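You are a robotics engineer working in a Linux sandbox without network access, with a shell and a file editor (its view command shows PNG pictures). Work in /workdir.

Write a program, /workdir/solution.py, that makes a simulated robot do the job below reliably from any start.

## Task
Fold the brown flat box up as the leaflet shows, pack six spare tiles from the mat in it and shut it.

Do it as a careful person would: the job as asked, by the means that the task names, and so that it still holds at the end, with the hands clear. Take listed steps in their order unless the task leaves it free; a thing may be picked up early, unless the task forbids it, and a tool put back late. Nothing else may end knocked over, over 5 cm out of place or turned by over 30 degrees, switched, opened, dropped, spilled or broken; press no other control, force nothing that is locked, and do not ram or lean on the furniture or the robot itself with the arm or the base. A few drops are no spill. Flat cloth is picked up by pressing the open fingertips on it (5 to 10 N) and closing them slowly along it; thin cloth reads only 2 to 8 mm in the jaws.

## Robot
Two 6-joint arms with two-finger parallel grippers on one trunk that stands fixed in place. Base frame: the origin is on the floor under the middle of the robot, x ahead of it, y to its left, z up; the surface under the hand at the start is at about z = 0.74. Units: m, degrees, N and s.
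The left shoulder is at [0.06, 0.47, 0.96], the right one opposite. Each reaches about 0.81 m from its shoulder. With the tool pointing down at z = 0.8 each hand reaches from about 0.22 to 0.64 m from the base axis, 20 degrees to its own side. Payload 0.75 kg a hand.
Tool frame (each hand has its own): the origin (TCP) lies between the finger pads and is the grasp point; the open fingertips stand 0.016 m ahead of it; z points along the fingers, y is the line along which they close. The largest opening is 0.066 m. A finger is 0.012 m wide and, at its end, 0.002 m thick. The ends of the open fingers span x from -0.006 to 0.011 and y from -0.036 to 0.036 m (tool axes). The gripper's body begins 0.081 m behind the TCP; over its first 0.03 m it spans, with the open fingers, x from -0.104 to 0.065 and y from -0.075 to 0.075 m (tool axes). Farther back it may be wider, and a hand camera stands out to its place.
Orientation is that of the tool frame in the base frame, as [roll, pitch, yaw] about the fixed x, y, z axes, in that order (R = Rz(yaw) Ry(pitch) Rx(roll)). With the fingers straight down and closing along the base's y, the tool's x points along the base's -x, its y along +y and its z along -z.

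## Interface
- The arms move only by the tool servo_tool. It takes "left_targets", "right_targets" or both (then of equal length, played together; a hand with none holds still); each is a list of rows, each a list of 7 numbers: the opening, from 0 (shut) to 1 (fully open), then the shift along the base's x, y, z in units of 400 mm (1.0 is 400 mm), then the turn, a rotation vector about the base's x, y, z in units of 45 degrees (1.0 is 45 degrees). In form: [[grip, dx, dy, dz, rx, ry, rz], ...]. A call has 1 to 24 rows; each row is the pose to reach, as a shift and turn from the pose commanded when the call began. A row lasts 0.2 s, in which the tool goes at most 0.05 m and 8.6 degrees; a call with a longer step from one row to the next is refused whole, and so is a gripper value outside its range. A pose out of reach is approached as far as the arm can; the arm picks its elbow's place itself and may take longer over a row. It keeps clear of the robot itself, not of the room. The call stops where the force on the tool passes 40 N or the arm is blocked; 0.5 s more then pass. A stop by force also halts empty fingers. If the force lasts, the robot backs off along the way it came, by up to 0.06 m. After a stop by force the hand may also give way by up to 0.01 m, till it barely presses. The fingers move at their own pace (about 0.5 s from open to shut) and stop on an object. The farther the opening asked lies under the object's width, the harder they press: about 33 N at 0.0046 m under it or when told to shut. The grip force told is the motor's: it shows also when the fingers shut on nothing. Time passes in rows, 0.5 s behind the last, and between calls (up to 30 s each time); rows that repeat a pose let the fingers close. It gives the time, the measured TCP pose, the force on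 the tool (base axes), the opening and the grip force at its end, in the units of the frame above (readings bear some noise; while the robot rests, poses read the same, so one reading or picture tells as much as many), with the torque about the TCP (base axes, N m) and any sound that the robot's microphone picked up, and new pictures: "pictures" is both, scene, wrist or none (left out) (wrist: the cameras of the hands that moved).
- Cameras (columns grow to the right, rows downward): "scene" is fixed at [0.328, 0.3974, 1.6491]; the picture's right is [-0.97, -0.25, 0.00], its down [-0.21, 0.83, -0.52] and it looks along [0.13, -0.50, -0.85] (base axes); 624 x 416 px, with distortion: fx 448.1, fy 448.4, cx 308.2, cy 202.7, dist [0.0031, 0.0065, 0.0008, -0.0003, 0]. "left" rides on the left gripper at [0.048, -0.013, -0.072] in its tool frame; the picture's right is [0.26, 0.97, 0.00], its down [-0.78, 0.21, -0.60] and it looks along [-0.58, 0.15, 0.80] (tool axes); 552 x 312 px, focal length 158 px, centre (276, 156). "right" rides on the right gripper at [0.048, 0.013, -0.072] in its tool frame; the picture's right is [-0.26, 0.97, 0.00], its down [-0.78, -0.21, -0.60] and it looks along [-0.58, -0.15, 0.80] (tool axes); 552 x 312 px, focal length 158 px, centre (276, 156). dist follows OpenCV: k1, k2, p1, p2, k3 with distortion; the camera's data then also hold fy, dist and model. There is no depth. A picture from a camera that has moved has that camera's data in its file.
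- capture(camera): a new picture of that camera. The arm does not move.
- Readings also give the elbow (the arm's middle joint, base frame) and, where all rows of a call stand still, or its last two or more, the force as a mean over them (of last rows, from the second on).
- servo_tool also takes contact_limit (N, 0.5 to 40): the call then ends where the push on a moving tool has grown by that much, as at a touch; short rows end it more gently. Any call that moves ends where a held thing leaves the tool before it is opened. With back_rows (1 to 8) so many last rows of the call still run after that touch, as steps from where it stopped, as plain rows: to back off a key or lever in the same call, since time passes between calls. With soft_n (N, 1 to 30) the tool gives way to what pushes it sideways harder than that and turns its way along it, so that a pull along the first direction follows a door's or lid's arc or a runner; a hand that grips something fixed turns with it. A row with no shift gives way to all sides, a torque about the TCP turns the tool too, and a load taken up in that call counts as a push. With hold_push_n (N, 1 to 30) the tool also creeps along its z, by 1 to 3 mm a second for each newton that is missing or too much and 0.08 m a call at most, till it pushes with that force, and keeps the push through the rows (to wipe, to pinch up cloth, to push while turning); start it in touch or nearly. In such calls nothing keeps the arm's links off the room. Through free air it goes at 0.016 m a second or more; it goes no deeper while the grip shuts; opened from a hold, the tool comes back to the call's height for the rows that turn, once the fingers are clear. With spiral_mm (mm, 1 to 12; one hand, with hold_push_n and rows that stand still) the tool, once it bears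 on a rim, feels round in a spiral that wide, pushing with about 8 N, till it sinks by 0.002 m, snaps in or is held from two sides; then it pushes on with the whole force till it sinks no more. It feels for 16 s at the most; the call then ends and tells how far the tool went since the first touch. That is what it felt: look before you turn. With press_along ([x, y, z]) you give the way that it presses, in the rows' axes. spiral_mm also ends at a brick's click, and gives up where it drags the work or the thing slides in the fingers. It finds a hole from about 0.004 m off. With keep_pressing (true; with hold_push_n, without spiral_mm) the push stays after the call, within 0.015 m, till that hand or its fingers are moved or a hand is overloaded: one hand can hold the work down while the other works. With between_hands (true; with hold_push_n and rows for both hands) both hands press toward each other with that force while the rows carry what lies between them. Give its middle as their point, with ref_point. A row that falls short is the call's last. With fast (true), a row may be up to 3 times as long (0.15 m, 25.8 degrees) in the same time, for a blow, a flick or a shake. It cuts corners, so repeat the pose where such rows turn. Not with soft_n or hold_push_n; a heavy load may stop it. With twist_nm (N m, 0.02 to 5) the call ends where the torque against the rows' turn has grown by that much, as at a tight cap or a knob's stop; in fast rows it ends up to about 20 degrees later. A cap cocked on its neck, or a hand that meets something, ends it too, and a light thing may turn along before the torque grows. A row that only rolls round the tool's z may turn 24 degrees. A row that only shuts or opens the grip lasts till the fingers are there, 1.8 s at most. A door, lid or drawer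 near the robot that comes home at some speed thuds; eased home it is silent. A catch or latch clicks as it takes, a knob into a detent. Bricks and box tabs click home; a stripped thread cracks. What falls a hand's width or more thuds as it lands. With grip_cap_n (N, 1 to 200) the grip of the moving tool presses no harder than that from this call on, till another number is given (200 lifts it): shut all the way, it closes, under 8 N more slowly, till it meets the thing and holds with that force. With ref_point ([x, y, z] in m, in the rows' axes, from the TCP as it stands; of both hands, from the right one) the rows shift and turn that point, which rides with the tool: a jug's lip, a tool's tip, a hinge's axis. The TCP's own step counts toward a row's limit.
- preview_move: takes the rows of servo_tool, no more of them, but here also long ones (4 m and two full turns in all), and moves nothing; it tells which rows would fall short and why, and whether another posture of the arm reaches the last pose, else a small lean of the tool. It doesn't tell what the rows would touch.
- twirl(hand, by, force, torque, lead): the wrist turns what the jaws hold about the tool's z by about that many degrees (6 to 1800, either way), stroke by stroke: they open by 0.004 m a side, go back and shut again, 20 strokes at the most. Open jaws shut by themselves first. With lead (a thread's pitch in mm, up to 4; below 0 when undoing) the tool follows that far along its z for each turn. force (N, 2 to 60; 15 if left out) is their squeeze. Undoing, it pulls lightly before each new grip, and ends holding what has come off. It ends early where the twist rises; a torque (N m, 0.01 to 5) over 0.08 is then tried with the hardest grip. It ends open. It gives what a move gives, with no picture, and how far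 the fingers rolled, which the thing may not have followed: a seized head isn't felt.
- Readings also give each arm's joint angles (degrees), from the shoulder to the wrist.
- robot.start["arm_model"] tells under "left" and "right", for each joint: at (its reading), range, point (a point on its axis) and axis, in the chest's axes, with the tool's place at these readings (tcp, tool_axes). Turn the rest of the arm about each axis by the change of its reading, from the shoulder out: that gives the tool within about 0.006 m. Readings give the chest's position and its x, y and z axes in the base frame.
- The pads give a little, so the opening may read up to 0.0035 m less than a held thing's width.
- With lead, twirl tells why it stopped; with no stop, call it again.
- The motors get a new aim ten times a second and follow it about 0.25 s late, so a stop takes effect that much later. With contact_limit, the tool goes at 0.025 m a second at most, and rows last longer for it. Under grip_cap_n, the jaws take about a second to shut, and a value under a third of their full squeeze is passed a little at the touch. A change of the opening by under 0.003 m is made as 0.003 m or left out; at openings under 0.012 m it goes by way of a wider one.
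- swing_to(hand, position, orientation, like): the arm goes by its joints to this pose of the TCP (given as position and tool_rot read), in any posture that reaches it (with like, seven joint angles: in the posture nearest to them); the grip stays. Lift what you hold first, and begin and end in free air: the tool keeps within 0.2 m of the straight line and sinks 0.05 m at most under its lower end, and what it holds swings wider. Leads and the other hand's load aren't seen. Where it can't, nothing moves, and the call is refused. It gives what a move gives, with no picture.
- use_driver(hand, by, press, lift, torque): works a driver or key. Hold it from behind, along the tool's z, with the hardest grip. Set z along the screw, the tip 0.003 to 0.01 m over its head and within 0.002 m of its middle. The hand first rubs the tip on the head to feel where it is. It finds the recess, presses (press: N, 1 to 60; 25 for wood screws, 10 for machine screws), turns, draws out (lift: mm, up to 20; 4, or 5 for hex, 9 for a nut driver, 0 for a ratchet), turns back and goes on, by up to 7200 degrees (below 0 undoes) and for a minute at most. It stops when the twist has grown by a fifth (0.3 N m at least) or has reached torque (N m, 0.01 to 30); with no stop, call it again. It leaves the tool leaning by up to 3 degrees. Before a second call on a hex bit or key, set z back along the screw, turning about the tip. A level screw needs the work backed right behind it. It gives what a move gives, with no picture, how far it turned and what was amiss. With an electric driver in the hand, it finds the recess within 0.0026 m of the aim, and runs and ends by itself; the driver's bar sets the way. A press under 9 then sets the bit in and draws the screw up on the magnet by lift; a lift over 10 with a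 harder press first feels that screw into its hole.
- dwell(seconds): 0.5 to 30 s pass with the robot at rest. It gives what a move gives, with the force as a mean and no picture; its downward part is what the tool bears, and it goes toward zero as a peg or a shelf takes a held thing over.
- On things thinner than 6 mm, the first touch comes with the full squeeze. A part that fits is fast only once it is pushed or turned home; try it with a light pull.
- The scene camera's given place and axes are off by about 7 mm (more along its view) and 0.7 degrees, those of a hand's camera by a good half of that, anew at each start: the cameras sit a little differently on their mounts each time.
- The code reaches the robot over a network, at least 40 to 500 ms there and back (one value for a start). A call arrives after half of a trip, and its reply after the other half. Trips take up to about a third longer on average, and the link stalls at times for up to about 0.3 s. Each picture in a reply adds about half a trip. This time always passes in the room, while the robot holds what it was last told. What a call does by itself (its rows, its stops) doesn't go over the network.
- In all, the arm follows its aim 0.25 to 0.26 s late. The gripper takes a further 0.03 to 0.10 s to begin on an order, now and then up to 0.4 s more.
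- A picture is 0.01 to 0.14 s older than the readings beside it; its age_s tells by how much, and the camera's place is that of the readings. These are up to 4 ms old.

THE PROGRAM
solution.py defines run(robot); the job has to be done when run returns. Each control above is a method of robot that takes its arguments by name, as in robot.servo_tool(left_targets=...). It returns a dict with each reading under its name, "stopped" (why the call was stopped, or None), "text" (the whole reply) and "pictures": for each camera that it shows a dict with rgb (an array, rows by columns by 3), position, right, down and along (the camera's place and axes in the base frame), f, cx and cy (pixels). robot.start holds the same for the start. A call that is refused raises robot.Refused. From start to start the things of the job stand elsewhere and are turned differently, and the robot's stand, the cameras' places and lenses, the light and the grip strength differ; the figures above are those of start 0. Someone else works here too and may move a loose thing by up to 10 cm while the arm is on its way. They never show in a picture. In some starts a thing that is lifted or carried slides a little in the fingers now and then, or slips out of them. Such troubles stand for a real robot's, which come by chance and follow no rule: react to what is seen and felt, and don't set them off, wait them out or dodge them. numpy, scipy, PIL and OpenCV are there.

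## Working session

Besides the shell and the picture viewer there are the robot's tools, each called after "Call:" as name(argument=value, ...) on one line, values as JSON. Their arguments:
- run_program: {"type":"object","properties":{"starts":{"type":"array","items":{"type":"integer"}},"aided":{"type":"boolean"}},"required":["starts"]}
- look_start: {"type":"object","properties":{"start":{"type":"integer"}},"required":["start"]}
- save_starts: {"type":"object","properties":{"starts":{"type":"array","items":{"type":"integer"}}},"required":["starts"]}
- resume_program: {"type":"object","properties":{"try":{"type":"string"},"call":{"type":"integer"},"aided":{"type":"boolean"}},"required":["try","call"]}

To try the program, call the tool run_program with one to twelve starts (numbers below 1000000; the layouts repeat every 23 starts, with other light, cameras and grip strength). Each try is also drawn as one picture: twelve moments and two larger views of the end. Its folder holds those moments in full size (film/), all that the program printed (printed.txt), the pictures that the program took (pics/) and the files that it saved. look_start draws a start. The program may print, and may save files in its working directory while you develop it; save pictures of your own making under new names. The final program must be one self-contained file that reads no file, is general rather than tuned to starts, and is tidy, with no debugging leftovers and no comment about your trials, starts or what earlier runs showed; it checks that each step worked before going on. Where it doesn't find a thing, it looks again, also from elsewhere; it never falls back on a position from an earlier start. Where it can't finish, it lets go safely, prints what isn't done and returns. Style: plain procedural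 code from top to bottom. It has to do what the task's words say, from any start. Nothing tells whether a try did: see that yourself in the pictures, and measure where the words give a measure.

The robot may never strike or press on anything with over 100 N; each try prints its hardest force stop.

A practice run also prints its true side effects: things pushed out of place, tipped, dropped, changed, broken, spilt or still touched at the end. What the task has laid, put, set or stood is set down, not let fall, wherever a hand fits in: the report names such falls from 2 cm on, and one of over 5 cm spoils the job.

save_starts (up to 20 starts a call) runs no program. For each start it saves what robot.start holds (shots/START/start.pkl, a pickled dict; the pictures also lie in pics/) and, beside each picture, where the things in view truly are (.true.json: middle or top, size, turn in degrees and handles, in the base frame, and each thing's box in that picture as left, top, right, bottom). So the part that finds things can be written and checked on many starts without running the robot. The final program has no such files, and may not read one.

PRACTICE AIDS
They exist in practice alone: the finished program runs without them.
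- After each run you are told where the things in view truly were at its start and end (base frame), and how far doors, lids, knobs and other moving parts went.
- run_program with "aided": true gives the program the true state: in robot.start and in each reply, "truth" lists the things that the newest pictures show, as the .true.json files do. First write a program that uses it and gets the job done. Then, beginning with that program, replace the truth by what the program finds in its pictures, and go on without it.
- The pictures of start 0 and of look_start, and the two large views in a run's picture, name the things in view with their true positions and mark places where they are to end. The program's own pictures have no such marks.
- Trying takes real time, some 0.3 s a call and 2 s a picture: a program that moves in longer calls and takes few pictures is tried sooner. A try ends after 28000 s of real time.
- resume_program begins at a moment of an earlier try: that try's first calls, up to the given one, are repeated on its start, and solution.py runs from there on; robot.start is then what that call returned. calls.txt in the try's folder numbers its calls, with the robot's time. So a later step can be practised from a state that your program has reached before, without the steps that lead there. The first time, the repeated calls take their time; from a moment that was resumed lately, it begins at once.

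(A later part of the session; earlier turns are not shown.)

```bash
cd /workdir && cat src/c_job.py
```

```text
# ---------------------------------------------------------------- poses and looks
CAMERA_SIDE = (1, -1)
HOOK = ('rim', 'inner')
WORK = (412, -210, 207)
FRONT_WORK = (388, -205, 210)


def tool_pose(point, z, y, at=TIP):
    z = unit(z)
    y = unit(np.asarray(y, float) - z * (z @ y))
    R = np.c_[np.cross(y, z), y, z]
    return frame(np.asarray(point, float) - R @ at, R)


def hinge_frame(rig, name):
    """Origin on the middle of the hinge, x along the flap as it lies flat, z up from the panel that carries it."""
    parent, at, axis, _ = PANELS[name]
    out = np.array([-axis[1], axis[0], 0.0])
    return box_pose(rig) @ panel_frames(fold_angles(rig))[parent] @ frame([*at, 0], np.c_[out, np.cross([0, 0, 1], out), [0, 0, 1]])


def across(x, z, axis, flip, gap=0, y=0, skew=0):
    """A hand that closes across a hinge, in the hinge's frame: inner fingertip at x, y, z; at axis 90 upright, over 90 leaning inward."""
    a = np.radians(axis)
    closing = flip * np.array([-np.sin(a), 0, np.cos(a)])
    return tool_pose([x, y, z], turn(closing * flip * skew) @ [-np.cos(a), 0, -np.sin(a)], closing, TIP + [0, flip * gap / 2, 0])


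def fingertip(rig, hand, side=0):
    return apply(true_pose(rig, hand), TIP + [0, side * rig.arms[hand].gap / 2, 0])


def angle_of(rig, name):
    return rig.state[SLOT[name]]


def set_after(angle):
    """Where a crease comes to rest after it has been bent this far."""
    return 0.585 * max(0, angle - 11.6)


def inspect(rig, hand, shift=3, twist=1.5, guesses=({},), **folds):
    """Looks at the box, which may have moved by about this much, with a hand's camera."""
    for name, spread in folds.items():
        doubt(rig, name, spread)
    for scale in (1, 3):
        doubt(rig, 'box', [scale * shift, scale * shift, 0, 0, 0, scale * twist])
        trials = best_of(rig, guesses, {hand: look(rig, hand)})
        if trials:
            return trials
    raise Unfinished('the box was lost from sight')


def shared(hinges, angle):
    return {name: angle / len(hinges) for name in hinges}


def bend_of(rig, hinges):
    return sum(angle_of(rig, name) for name in hinges)


def vantage(rig, hand, hinges, angles, tried):
    """A pose near the hand's present one from which its camera tells best at which of these angles a flap stands."""
    arm, now = rig.arms[hand], aimed_pose(rig, hand)
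    picture, clear = arm.view
    shapes = [[panel_frames({**fold_angles(rig), **shared(hinges, angle + more)}) for more in (0, 6)] for angle in angles]
    places = [(frames, *piece_places(frames), piece_places(further)[0]) for frames, further in shapes]

    def worth(T):
        view, values = np.linalg.inv(T @ rig.mounts[hand]) @ box_pose(rig), []
        eye, pixels = np.linalg.inv(view)[:3, 3], lambda points: np.clip(project(picture, apply(view, points)), -99, 999)
        for frames, middle, way, up, further in places:
            at = pixels(middle)
            seen = sample(clear, at) * ~hidden(middle, eye, frames)
            along, shift = pixels(middle + way) - at, pixels(further) - at
            apart = np.abs(along[:, 0] * shift[:, 1] - along[:, 1] * shift[:, 0]) / (np.linalg.norm(along, axis=1) + 1e-9)
            slant = ((eye - middle) * up).sum(1) / np.linalg.norm(eye - middle, axis=1)
            values.append((seen * np.minimum(apart, 2.5) * np.where(slant < -0.15, 1.5, np.where(slant < 0.15, 0.6, 1))).sum() + 0.1 * min(seen.sum(), 90))
        return min(values) + np.mean(values)

    steps, low = range(-105, 106, 35), TABLE + 68 - apply(now, TIP)[2]
    for T in sorted((moved(now, [x, y, low + z]) for x in steps for y in steps for z in (0, 40)), key=worth, reverse=True):
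        q, miss = inverse(arm, T, arm.aim)
        if miss < 1 and all(np.linalg.norm(T[:3, 3] - U[:3, 3]) > 60 for U in tried) and crowding(rig, hand, [q], FULL_GAP) < 30 and strain(arm, [T], q) < 0.6:
            return T
    return now


def measure(rig, hand, hinges, angles, shapes=({},), **folds):
    """Finds near which of these angles a flap stands, looking from other places till one angle stands out."""
    guesses = [{**shape, **{name: (part, 5) for name, part in shared(hinges, angle).items()}} for angle in angles for shape in shapes]
    grid, votes, tried = np.arange(-3.0, max(angles) + 20), 0, []
    for _ in range(3):
        tried.append(vantage(rig, hand, hinges, angles, tried))
        travel(rig, hand, tried[-1], FULL_GAP)
        trials = inspect(rig, hand, 4, 2.5, guesses, **folds)
        merits = np.array([merit - ((grid - sum(state[SLOT[name]] for name in hinges)) / 4) ** 2 for merit, state, _ in trials])
        votes = votes + np.maximum(merits.max(0), max(merit for merit, *_ in trials) - 8)
        best = votes.argmax()
        _, rig.state, rig.cov = trials[merits[:, best].argmax()]
        if votes[best] - votes[np.abs(grid - grid[best]) > 12].max() > 4:
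            break
    if abs(bend_of(rig, hinges) - grid[best]) > 6:
        for name, part in shared(hinges, grid[best]).items():
            believe(rig, name, part, 4)
    note(rig, hand, 'measured %s %.0f (%d looks)' % (hinges[0], bend_of(rig, hinges), len(tried)))  #dev
    return bend_of(rig, hinges)


def park(rig, hand):
    travel(rig, hand, frame([370, 260, 1000] if hand == 'left' else [300, -400, 950], DOWN), FULL_GAP)


def find_box(rig, reach, twist):
    """Searches this far around where the box was, and this far turned: with the scene camera, then from above with a hand's."""
    middle, yaws = rig.state[SLOT['box'][:2]].copy(), rig.state[SLOT['box'][5]] + np.arange(-twist, twist, 3.0)
    scene = look(rig, 'scene')
    spots = likely_spots(rig, 'scene', scene, middle, reach, yaws) + [rig.state[SLOT['box']][[0, 1, 5]]]
    for x, y in (spots[0][:2], (420, -100), (420, -280), (340, -180)):
        travel(rig, 'right', frame([np.clip(x, 320, 450), np.clip(y, -330, -90), 960], DOWN), FULL_GAP)
        above = look(rig, 'right')
        guesses = [{'box': ([x, y, TABLE, 0, 0, yaw], [14, 14, 0.3, 0.03, 0.03, 2.5]), **shape}
                   for x, y, yaw in spots + likely_spots(rig, 'right', above, middle, reach, yaws) for shape in rig.shapes]
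        if best_of(rig, guesses, {'right': above, 'scene': scene}):
            return inspect(rig, 'right')
    raise Unfinished('the box is not in sight')


def place(rig, hand, T, gap=None):
    go(rig, hand, T, gap)
    settle(rig, hand, T)


def easiest(rig, hand, options, path):
    return min(options, key=lambda option: max(0.3, strain(rig.arms[hand], path(option))))


# ---------------------------------------------------------------- sliding the box
def carry_along(rig, before, after):
    """The box has gone along with a hand."""
    B = after @ np.linalg.inv(before) @ box_pose(rig)
    slot = SLOT['box']
    rig.state[slot[:2]] = B[:2, 3]
    rig.state[slot[5]] += rotvec(after[:3, :3] @ before[:3, :3].T)[2]


def flat_pose(spot):
    return frame([spot[0], spot[1], TABLE], turn([0, 0, spot[2]]))


def way_to(rig, goal):
    now = rig.state[SLOT['box']][[0, 1, 5]]
    way = np.array(goal, float) - now
    way[2] = (way[2] + 180) % 360 - 180
    return now, way


def drag_box(rig, goal):
    """Presses two fingertips on the base and drags the blank, unturned, till its middle is at goal."""
    for _ in range(4):
        now, way = way_to(rig, [*goal, 0])
        if np.linalg.norm(way[:2]) < 45:
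            return
        grip = easiest(rig, 'right', [tool_pose([0, 0, THICK], [0, 0, -1], turn([0, 0, a]) @ [1, 0, 0]) for a in range(0, 360, 90)],
                       lambda G: [box_pose(rig) @ G, moved(box_pose(rig) @ G, [*way[:2], 0])])
        travel(rig, 'right', moved(box_pose(rig) @ grip, [0, 0, 70]), 66)
        inspect(rig, 'right')
        start, push = box_pose(rig) @ grip, {'right': ([0, 0, -10], TIP)}
        place(rig, 'right', moved(start, [0, 0, 6]))
        go(rig, 'right', start, push=push, rest=1)
        before, end = true_pose(rig, 'right'), moved(start, [*way_to(rig, [*goal, 0])[1][:2], 0])
        go(rig, 'right', end, pace=(10, 4), push=push)
        carry_along(rig, before, true_pose(rig, 'right'))
        go(rig, 'right', moved(end, [0, 0, 70]))
        inspect(rig, 'right', 3 + 0.05 * np.linalg.norm(way[:2]), 3)
        note(rig, 'right', 'dragged')  #dev
    raise Unfinished('the blank would not slide to its place')


def turning_spot(rig):
    """Where the blank can be turned to its working pose without its lid sweeping into things."""
    _, y, yaw = rig.state[SLOT['box']][[0, 1, 5]]
    return (340, np.clip(y, -270, -200)) if yaw % 360 > 240 else WORK[:2]


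def move_box(rig, goal, side='sideR'):
    """Pinches a raised side and slides the box to goal: x, y and yaw."""
    for _ in range(3):
        now, way = way_to(rig, goal)
        if np.linalg.norm(way[:2]) < 10 and abs(way[2]) < 4:
            return
        via = [(*turning_spot(rig), yaw) for yaw in (now[2], 235)] if now[2] % 360 > 240 else []
        spots = [now + way_to(rig, spot)[1] for spot in (*via, goal)]
        grip = easiest(rig, 'right', [tool_pose([*PANELS[side][1], 25 if rig.packed else 15], [0, 0, -1], [flip, 0, 0]) for flip in CAMERA_SIDE],
                       lambda G: [flat_pose(spot) @ G for spot in (now, *spots)])
        travel(rig, 'right', moved(box_pose(rig) @ grip, [0, 0, 55]), 62)
        inspect(rig, 'right')
        place(rig, 'right', box_pose(rig) @ grip)
        glide(rig, {'right': [(box_pose(rig) @ grip, gap) for gap in (45, 30, 15, 0)]}, rest=2, grip_cap_n=20)
        before, spots = true_pose(rig, 'right'), [way_to(rig, goal)[0]] + spots
        path = [a + (b - a) * part for a, b in zip(spots, spots[1:]) for part in np.linspace(0, 1, 2 + int(abs(b[2] - a[2]) / 15))[1:]]
        glide(rig, {'right': [(flat_pose(spot) @ grip, 0) for spot in path]}, pace=(10, 4))
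        carry_along(rig, before, true_pose(rig, 'right'))
        end = flat_pose(path[-1]) @ grip
        glide(rig, {'right': [(end, 20), (end, 40), (end, 62), (end, 62), (moved(end, [0, 0, 55]), 62)]})
        inspect(rig, 'right', 5, 4, **{side: 1 if bend_of(rig, HOOK) < 165 else 0})
        note(rig, 'right', 'moved')  #dev
    raise Unfinished('the box would not slide to its place')


# ---------------------------------------------------------------- holding the box
def hold_down(rig, hand, spot, lean):
    """Presses the shut fingertips on the flat card at spot, the hand leaning toward the lid by so many degrees."""
    along = turn([-lean, 0, 0]) @ [0, 0, -1]
    grip = easiest(rig, hand, [tool_pose([*spot, THICK], along, closing) for closing in ([1, 0, 0], [-1, 0, 0], [0, 1, 0], [0, -1, 0])],
                   lambda G: [box_pose(rig) @ G])
    travel(rig, hand, moved(box_pose(rig) @ grip, [0, 0, 65]), FULL_GAP)
    inspect(rig, hand)
    go(rig, hand, aimed_pose(rig, hand), 0, rest=2, grip_cap_n=20)
    place(rig, hand, moved(box_pose(rig) @ grip, [0, 0, 6]))
    go(rig, hand, box_pose(rig) @ grip, push={hand: ([0, 0, -10], TIP)}, rest=1)


def let_go(rig, hand, gap=None, rise=70):
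    if gap is not None:
        go(rig, hand, aimed_pose(rig, hand), gap, rest=3)
    go(rig, hand, moved(aimed_pose(rig, hand), [0, 0, rise]))


# ---------------------------------------------------------------- creases
STEEP = 134


def lever(rig, tool, keys, pace=(5, 3), **options):
    """With the right hand's inner fingertip pressing inside the hinge, goes through keys of (axis, expected gap, opening asked)."""
    arm, (flip, skew) = rig.arms['right'], tool.stance
    poses = [(tool.hinge @ across(-tool.inset, 1.5, axis, flip, gap, skew=skew * max(0, axis - 95) / 37), asked) for axis, gap, asked in keys]
    glide(rig, {'right': poses}, pace=pace, rest=1, push={'right': (tool.hinge[:3, :3] @ tool.push, TIP + [0, flip * arm.gap / 2, 0])}, **options)
    felt = arm.force @ tool.hinge[:3, :3]
    tool.push = tool.push + 0.6 * (felt - np.clip(felt, [-8, -8, tool.press - 3], [13, 8, tool.press + 3]))


def jaw_gap(inset, length, axis, angle):
    """The opening at which the jaws hold a flap at this angle."""
    a, b = np.radians(axis), np.radians(angle)
    return np.where(b < a, inset * np.sin(a) + length * np.sin(np.minimum(a - b, np.pi / 2)) + 2, inset * np.sin(b) / np.cos(b - a))


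def take_edge(rig, tool, axis, span):
    tool.push, tool.press, wide = np.array([0, 0, -10.0]), 18, min(FULL_GAP, span + 12)
    lever(rig, tool, [(axis, wide, wide)], grip_cap_n=9)
    lever(rig, tool, [(axis, span, span - 3), (axis, span, span - 9)])
    note(rig, 'right', 'shut')  #dev


def leave_edge(rig, tool, axis):
    tool.push = np.array([0, 0, -1.0])
    lever(rig, tool, [(axis, rig.arms['right'].gap, rig.arms['right'].gap), (axis - 4, FULL_GAP, FULL_GAP)], (6, 4))
    go(rig, 'right', tool.hinge @ across(-tool.inset, 7, 92, tool.stance[0], FULL_GAP))


def level_axis(span):
    """The lean at which one fingertip is on the card and the other just touches the table."""
    return 89.6 - np.degrees(THICK / span)


def break_crease(rig, tool, axis, clamp):
    """Keeps the edge clamped and tips it up, a little at a time, past the point where the crease gives. Returns the lean reached."""
    arm, tool.press = rig.arms['right'], 26
    tool.push += [0, 0, -6]
    lever(rig, tool, [(axis + 1, arm.gap, arm.gap - 3)])
    asked = arm.gap - clamp / 2.4 - 1.5
    for axis in axis + 1 + 4 * np.arange(1, 6):
        lever(rig, tool, [(axis - 4, arm.gap, asked), (axis, arm.gap, asked)], grip_cap_n=clamp)
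        note(rig, 'right', 'tipped')  #dev
    return axis


def fold_over(rig, tool, axis, least):
    """Leans the hand and shuts the jaws step by step on the edge, down to this opening. Returns the lean reached."""
    arm, tool.press = rig.arms['right'], 24
    for _ in range(12):
        axis, gap = min(STEEP, axis + 9), arm.gap
        asked = max(least, gap - 11) if axis == STEEP else min(gap - 6, max(least, gap - 11))
        lever(rig, tool, [(axis, max(0, gap - 3), asked)], grip_cap_n=9)
        note(rig, 'right', 'lean')  #dev
        if arm.gap < 2 or (axis == STEEP and gap - arm.gap < 2):
            break
    return axis


def lever_path(hinge, stance):
    return [hinge @ across(-20, 0, axis, stance[0], 40, skew=stance[1] * (axis - 95) / 37) for axis in (90, STEEP)]


def lever_stance(rig, name):
    return easiest(rig, 'right', [(flip, skew) for skew in (0, 20, -20) for flip in CAMERA_SIDE], lambda s: lever_path(hinge_frame(rig, name), s))


def crease_flap(rig, hinges, length, wanted, slack, clamp=14):
    """With one fingertip inside a hinge and the other at the flap's edge, levers the flap up, stroke by stroke,
    till the jaws can shut on it and fold it so far over that it comes to rest at the wanted angle."""
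    name, stance = hinges[0], lever_stance(rig, hinges[0])
    reach = wanted / 0.585 + 11.6 * len(hinges)
    last_inset = max(24, (length * np.sin(np.radians(reach - STEEP)) + 3) / np.sin(np.radians(STEEP)))
    pose = lambda inset, z, axis=90: hinge_frame(rig, name) @ across(-inset, z, axis, stance[0], FULL_GAP)
    angles = range(0, wanted + 26, 11)
    travel(rig, 'right', pose(12, 70), FULL_GAP)
    inspect(rig, 'right')
    angle = bend_of(rig, hinges) and measure(rig, 'right', hinges, angles)
    for _ in range(6):
        if angle > wanted - slack:
            return
        inset = min(last_inset, FULL_GAP - 5 - length * np.cos(np.radians(angle)))
        axis = level_axis(inset + length) if angle < 8 else 89
        go(rig, 'right', pose(inset, 55, axis), FULL_GAP)
        place(rig, 'right', pose(inset, 20, axis))
        inspect(rig, 'right', 1, 0.5)
        place(rig, 'right', pose(inset, 7, axis))
        tool = SimpleNamespace(hinge=hinge_frame(rig, name), stance=stance, inset=inset)
        believe(rig, name, max(angle_of(rig, name), 10), UNKNOWN)
        take_edge(rig, tool, axis, inset + length * np.cos(np.radians(angle)))
        if angle < 14:
            axis = break_crease(rig, tool, axis, clamp)
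        leave_edge(rig, tool, fold_over(rig, tool, axis, float(jaw_gap(inset, length, STEEP, reach)) - 3 if reach < STEEP else 0))
        go(rig, 'right', pose(inset, 55))
        angle = measure(rig, 'right', hinges, angles)
        if angle < 8:
            clamp += 2
        if inset == last_inset and angle > 60:
            last_inset += 0.9 * (wanted - angle)
    raise Unfinished('the %s would not take a crease' % name)


def at_ear(name, roll, z, flip):
    sx, sy = (1 if name[-1] == 'R' else -1), (1 if name[0] == 'b' else -1)
    return frame([sx * 101.5, sy * 70.7, z], turn([0, 0, sx * sy * roll])) @ tool_pose([0, sy * 39, 0], [0, 0, -1], [flip, 0, 0])


def crease_ear(rig, name):
    """Pinches an ear from above near its end and rolls it in so far that it comes to rest square to its side."""
    pose, top = lambda roll, z, flip: box_pose(rig) @ at_ear(name, roll, z, flip), 163
    look_again = lambda: measure(rig, 'right', [name], range(0, 90, 14), **{PANELS[name][0]: 2})
    if unsure(rig, name):
        travel(rig, 'right', pose(45, 75, 1), FULL_GAP)
        look_again()
    for _ in range(3):
        if angle_of(rig, name) > 78:
            return
        flip = easiest(rig, 'right', CAMERA_SIDE, lambda f: [pose(roll, 25, f) for roll in np.linspace(0, top, 5)])
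        start = max(0, angle_of(rig, name))
        travel(rig, 'right', pose(start, 70, flip), 50)
        inspect(rig, 'right')
        place(rig, 'right', pose(start, 25, flip))
        believe(rig, name, 84, UNKNOWN)
        glide(rig, {'right': [(pose(start, 25, flip), gap) for gap in (30, 15, 0)]}, rest=2, grip_cap_n=25)
        note(rig, 'right', 'pinched')  #dev
        glide(rig, {'right': [(pose(roll, 25, flip), 0) for roll in np.linspace(start, top, 12)[1:]]}, pace=(10, 7), rest=1)
        note(rig, 'right', 'rolled')  #dev
        glide(rig, {'right': [(pose(roll, 25, flip), gap) for roll, gap in ((145, 0), (125, 0), (105, 0), (88, 0), (88, 25), (88, 50))]}, pace=(10, 7), rest=1)
        go(rig, 'right', pose(88, 75, flip))
        look_again()
    raise Unfinished('an ear would not take a crease')


def crease_ears(rig, side, x):
    """The left hand holds the blank down while the right creases the two ears of a side."""
    park(rig, 'right')
    hold_down(rig, 'left', (x, -148), -38)
    for name in ('bear' + side, 'fear' + side):
        crease_ear(rig, name)
    let_go(rig, 'left')
    park(rig, 'left')


# ---------------------------------------------------------------- the front wall
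# Strokes of the left hand: keys of (x, z, axis, opening) for the lower fingertip in the hinge's frame, and the force that they take.
LIFT = [(43.2 * np.cos(_a) + 22 * np.cos(_b), 43.2 * np.sin(_a) + 22 * np.sin(_b), np.degrees(_b), 0)
        for _a, _b in np.radians([(0, 54), (20, 57), (40, 60), (58, 62)])]
SCOOP = [([(99, 7, 56, 66), (84, 7, 56, 66), (62, 10, 55, 66), (58, 16, 54, 60), (57, 17, 54, 25), LIFT[0], LIFT[0]], None),
         (LIFT[1:], (-3, 0, 3)),
         ([(*LIFT[-1][:3], 30), (*LIFT[-1][:3], 66), (62, 30, 56, 66), (58, 7, 54, 66), (34, 7, 53, 66)], None),
         ([(17, 24, 53, 66), (7, 33, 53, 66)], (-3, 0, 0)),
         ([(30, 24, 54, 66), (66, 28, 56, 66)], None)]
ROLL = [([(96, 30, 57, 35), (80, 30, 56, 35)], None),
        ([(51, 37, 55, 35), (26, 40, 54, 35)], (-3, 0, -1)),
        ([(4, 36, 54, 35)], (-3, 0, -1)),
        ([(3, 22, 54, 42)], (-1, 0, -4)),
        ([(3, 10, 54, 44)], (-1, 0, -4)),
        ([(3, 9, 54, 30), (3, 9, 54, 20)], (0, 0, -1))]


def at_front(hinge, key, stance, y):
    return hinge @ across(*key[:3], stance[0], -key[3], y=y, skew=stance[1])


def front_stance(rig):
    return easiest(rig, 'left', [(flip, skew) for skew in (0, 12, -12) for flip in (-1,)],
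                   lambda stance: [at_front(hinge_frame(rig, 'front'), key, stance, y) for strokes, y in ((SCOOP, 0), (ROLL, -50)) for keys, _ in strokes for key in keys])


def play_front(rig, strokes, stance, y, squeeze):
    hinge = hinge_frame(rig, 'front')
    place(rig, 'left', at_front(hinge, strokes[0][0][0], stance, y), strokes[0][0][0][3])
    for keys, force in strokes:
        push = {'left': (hinge[:3, :3] @ force, TIP)} if force else {}
        glide(rig, {'left': [(at_front(hinge, key, stance, y), key[3]) for key in keys]}, pace=(6, 4), push=push, grip_cap_n=squeeze, rest=2)
        look2(rig, ['left', 'right']); note(rig, 'left', 'front'); print('     lower tip', apply(np.linalg.inv(hinge), fingertip(rig, 'left', -stance[0])), keys[-1])  #dev


def survey_front(rig, hand, fronts, hooks):
    """Finds near which of these angles the front wall and the hook on it stand."""
    believe(rig, 'rim', np.median(hooks) - angle_of(rig, 'inner'), 5)
    measure(rig, hand, ['front'], fronts, [dict(rim=(hook / 2, 8), inner=(hook / 2, 8)) for hook in hooks])


def crease_front(rig):
    """While the right hand holds the base, the left pinches the raised inner wall and lifts the front wall by it,
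    then gets a finger under the front wall and pushes it upright."""
    stance = front_stance(rig)
    for _ in range(4):
        travel(rig, 'left', at_front(hinge_frame(rig, 'front'), (85, 55, 58, 66), stance, 0), FULL_GAP)
        if unsure(rig, 'front'):
            survey_front(rig, 'left', range(0, 60, 14), (15, 40))
        if angle_of(rig, 'front') > 35:
            return
        travel(rig, 'left', at_front(hinge_frame(rig, 'front'), (85, 55, 58, 66), stance, 0), FULL_GAP)
        inspect(rig, 'left')
        believe(rig, 'front', 45, UNKNOWN)
        play_front(rig, SCOOP, stance, 0, 15)
    raise Unfinished('the front wall would not rise')


def curl_hook(rig):
    """Pinches the inner wall and the rim down to their root, and curls them inward."""
    arm, (flip, skew) = rig.arms['right'], lever_stance(rig, 'front')
    pose = lambda front, axis, gap, out=0: (hinge_frame(rig, 'front') @ across(*polar(out, axis, polar(40, front)), axis, flip, skew=skew * max(0, axis - 95) / 37), gap)
    look_again = lambda: survey_front(rig, 'right', (20, 32, 44), range(20, 110, 20))
    travel(rig, 'right', *pose(45, 90, FULL_GAP, 60))
    look_again()
    for _ in range(3):
        front = angle_of(rig, 'front')
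        axis = np.clip(front + bend_of(rig, HOOK), 72, 115)
        travel(rig, 'right', *pose(front, axis, 40, 62))
        place(rig, 'right', *pose(front, axis, 34))
        believe(rig, 'front', 35, UNKNOWN)
        glide(rig, {'right': [pose(front, axis, gap) for gap in (22, 10, 0)]}, rest=3, grip_cap_n=28)
        note(rig, 'right', 'deep')  #dev
        glide(rig, {'right': [pose(*key, 0) for key in np.linspace((front, axis), (27, STEEP), 5)[1:]]}, pace=(6, 4), push={'right': ([0, 0, -7], TIP)}, rest=2)
        note(rig, 'right', 'curled')  #dev
        glide(rig, {'right': [pose(*key) for key in ((35, 122, 0), (40, 110, 0), (40, 110, 20), (40, 110, 40), (40, 110, 40, 62))]}, pace=(10, 4))
        look_again()
        if bend_of(rig, HOOK) > 45:
            return
    raise Unfinished('the rim would not take a crease')


def at_wall(x, y, z, flip, gap=0):
    """The upright right hand across the front wall, in the box's frame; the outer fingertip is at x, y, z."""
    return tool_pose([x, y, z], turn([0, 8, 0]) @ [0, 0, -1], [0, flip, 0], TIP - [0, flip * gap / 2, 0])


ROLLED = dict(front=(89, 1), rim=(80, 4), inner=(100, 4), fearL=(90, 0.01), fearR=(90, 0.01), sideL=(89, 0.01), sideR=(89, 0.01))


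def squeeze_wall(rig):
    """The right hand comes down astride the front wall and squeezes the inner wall to it."""
    pose = lambda y, z, gap: (box_pose(rig) @ at_wall(55, y, z, 1, gap), gap)
    travel(rig, 'right', *pose(-92, 75, 66))
    inspect(rig, 'right', 4, 2)
    place(rig, 'right', *pose(-88, 55, 38))
    go(rig, 'right', *pose(-87, 8, 38), pace=(6, 4), push={'right': ([0, 0, -4], TIP)}, rest=1, grip_cap_n=200)
    glide(rig, {'right': [pose(-78, 7, gap) for gap in (33, 28, 23, 18, 12, 6, 0)]}, rest=3)
    note(rig, 'right', 'squeezed')  #dev
    go(rig, 'left', aimed_pose(rig, 'left'), 50, rest=2)
    go(rig, 'left', aimed_pose(rig, 'left') @ frame([0, 0, -70]))
    for z in (12, 16, 9):
        if rig.arms['right'].gap > 14:
            go(rig, 'right', *pose(-78, z, 0), rest=3)
    note(rig, 'right', 'squeezed')  #dev
    let_go(rig, 'right', 36)
    park(rig, 'left')


def fold_front(rig):
    """The left hand rolls the inner wall over the ears and holds it for the right to squeeze; then the front wall stays up."""
    for _ in range(4):
        if unsure(rig, 'front'):
            travel(rig, 'right', box_pose(rig) @ at_wall(0, -90, 90, 1), FULL_GAP)
            survey_front(rig, 'right', (35, 50, 65, 88), (50, 80, 110, 140, 180))
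        if angle_of(rig, 'front') > 66:
            for name, belief in ROLLED.items():
                believe(rig, name, *belief)
            return
        move_box(rig, FRONT_WORK)
        hold_down(rig, 'right', (0, 30), 31)
        travel(rig, 'left', at_front(hinge_frame(rig, 'front'), (100, 55, 58, 66), front_stance(rig), -50), FULL_GAP)
        inspect(rig, 'left')
        believe(rig, 'front', 83, UNKNOWN)
        play_front(rig, ROLL, front_stance(rig), -50, 10)
        for name, belief in dict(rim=(90, 5), inner=(20, 8), sideL=(89, 3), sideR=(87, 3)).items():
            believe(rig, name, *belief)
        let_go(rig, 'right')
        squeeze_wall(rig)
    raise Unfinished('the inner wall would not roll over')


def seat_tabs(rig):
    """Presses on the rim till the inner wall's tabs click into their slots."""
    pose = lambda z, flip: box_pose(rig) @ tool_pose([0, -69.5, z], [0, 0, -1], [flip, 0, 0])
    flip = easiest(rig, 'right', CAMERA_SIDE, lambda f: [pose(50, f)])
    for force in (16, 20, 24):
        travel(rig, 'right', pose(85, flip), FULL_GAP)
        inspect(rig, 'right', 5, 3)
        note(rig, 'right', 'above rim')  #dev
        place(rig, 'right', pose(54, flip))
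        go(rig, 'right', pose(46, flip), push={'right': ([0, 0, -force], TIP)}, rest=3)
        note(rig, 'right', 'pressed')  #dev
        go(rig, 'right', pose(85, flip))
        note(rig, 'right', 'let go')  #dev
        if rig.clicks >= 2:
            for name, angle in dict(front=89.5, rim=87, inner=93).items():
                believe(rig, name, angle, 0.01)
            return
        squeeze_wall(rig)
    raise Unfinished('the tabs would not click into their slots')


def raise_front(rig):
    move_box(rig, FRONT_WORK)
    hold_down(rig, 'right', (0, 30), 31)
    crease_front(rig)
    park(rig, 'left')
    let_go(rig, 'right')
```

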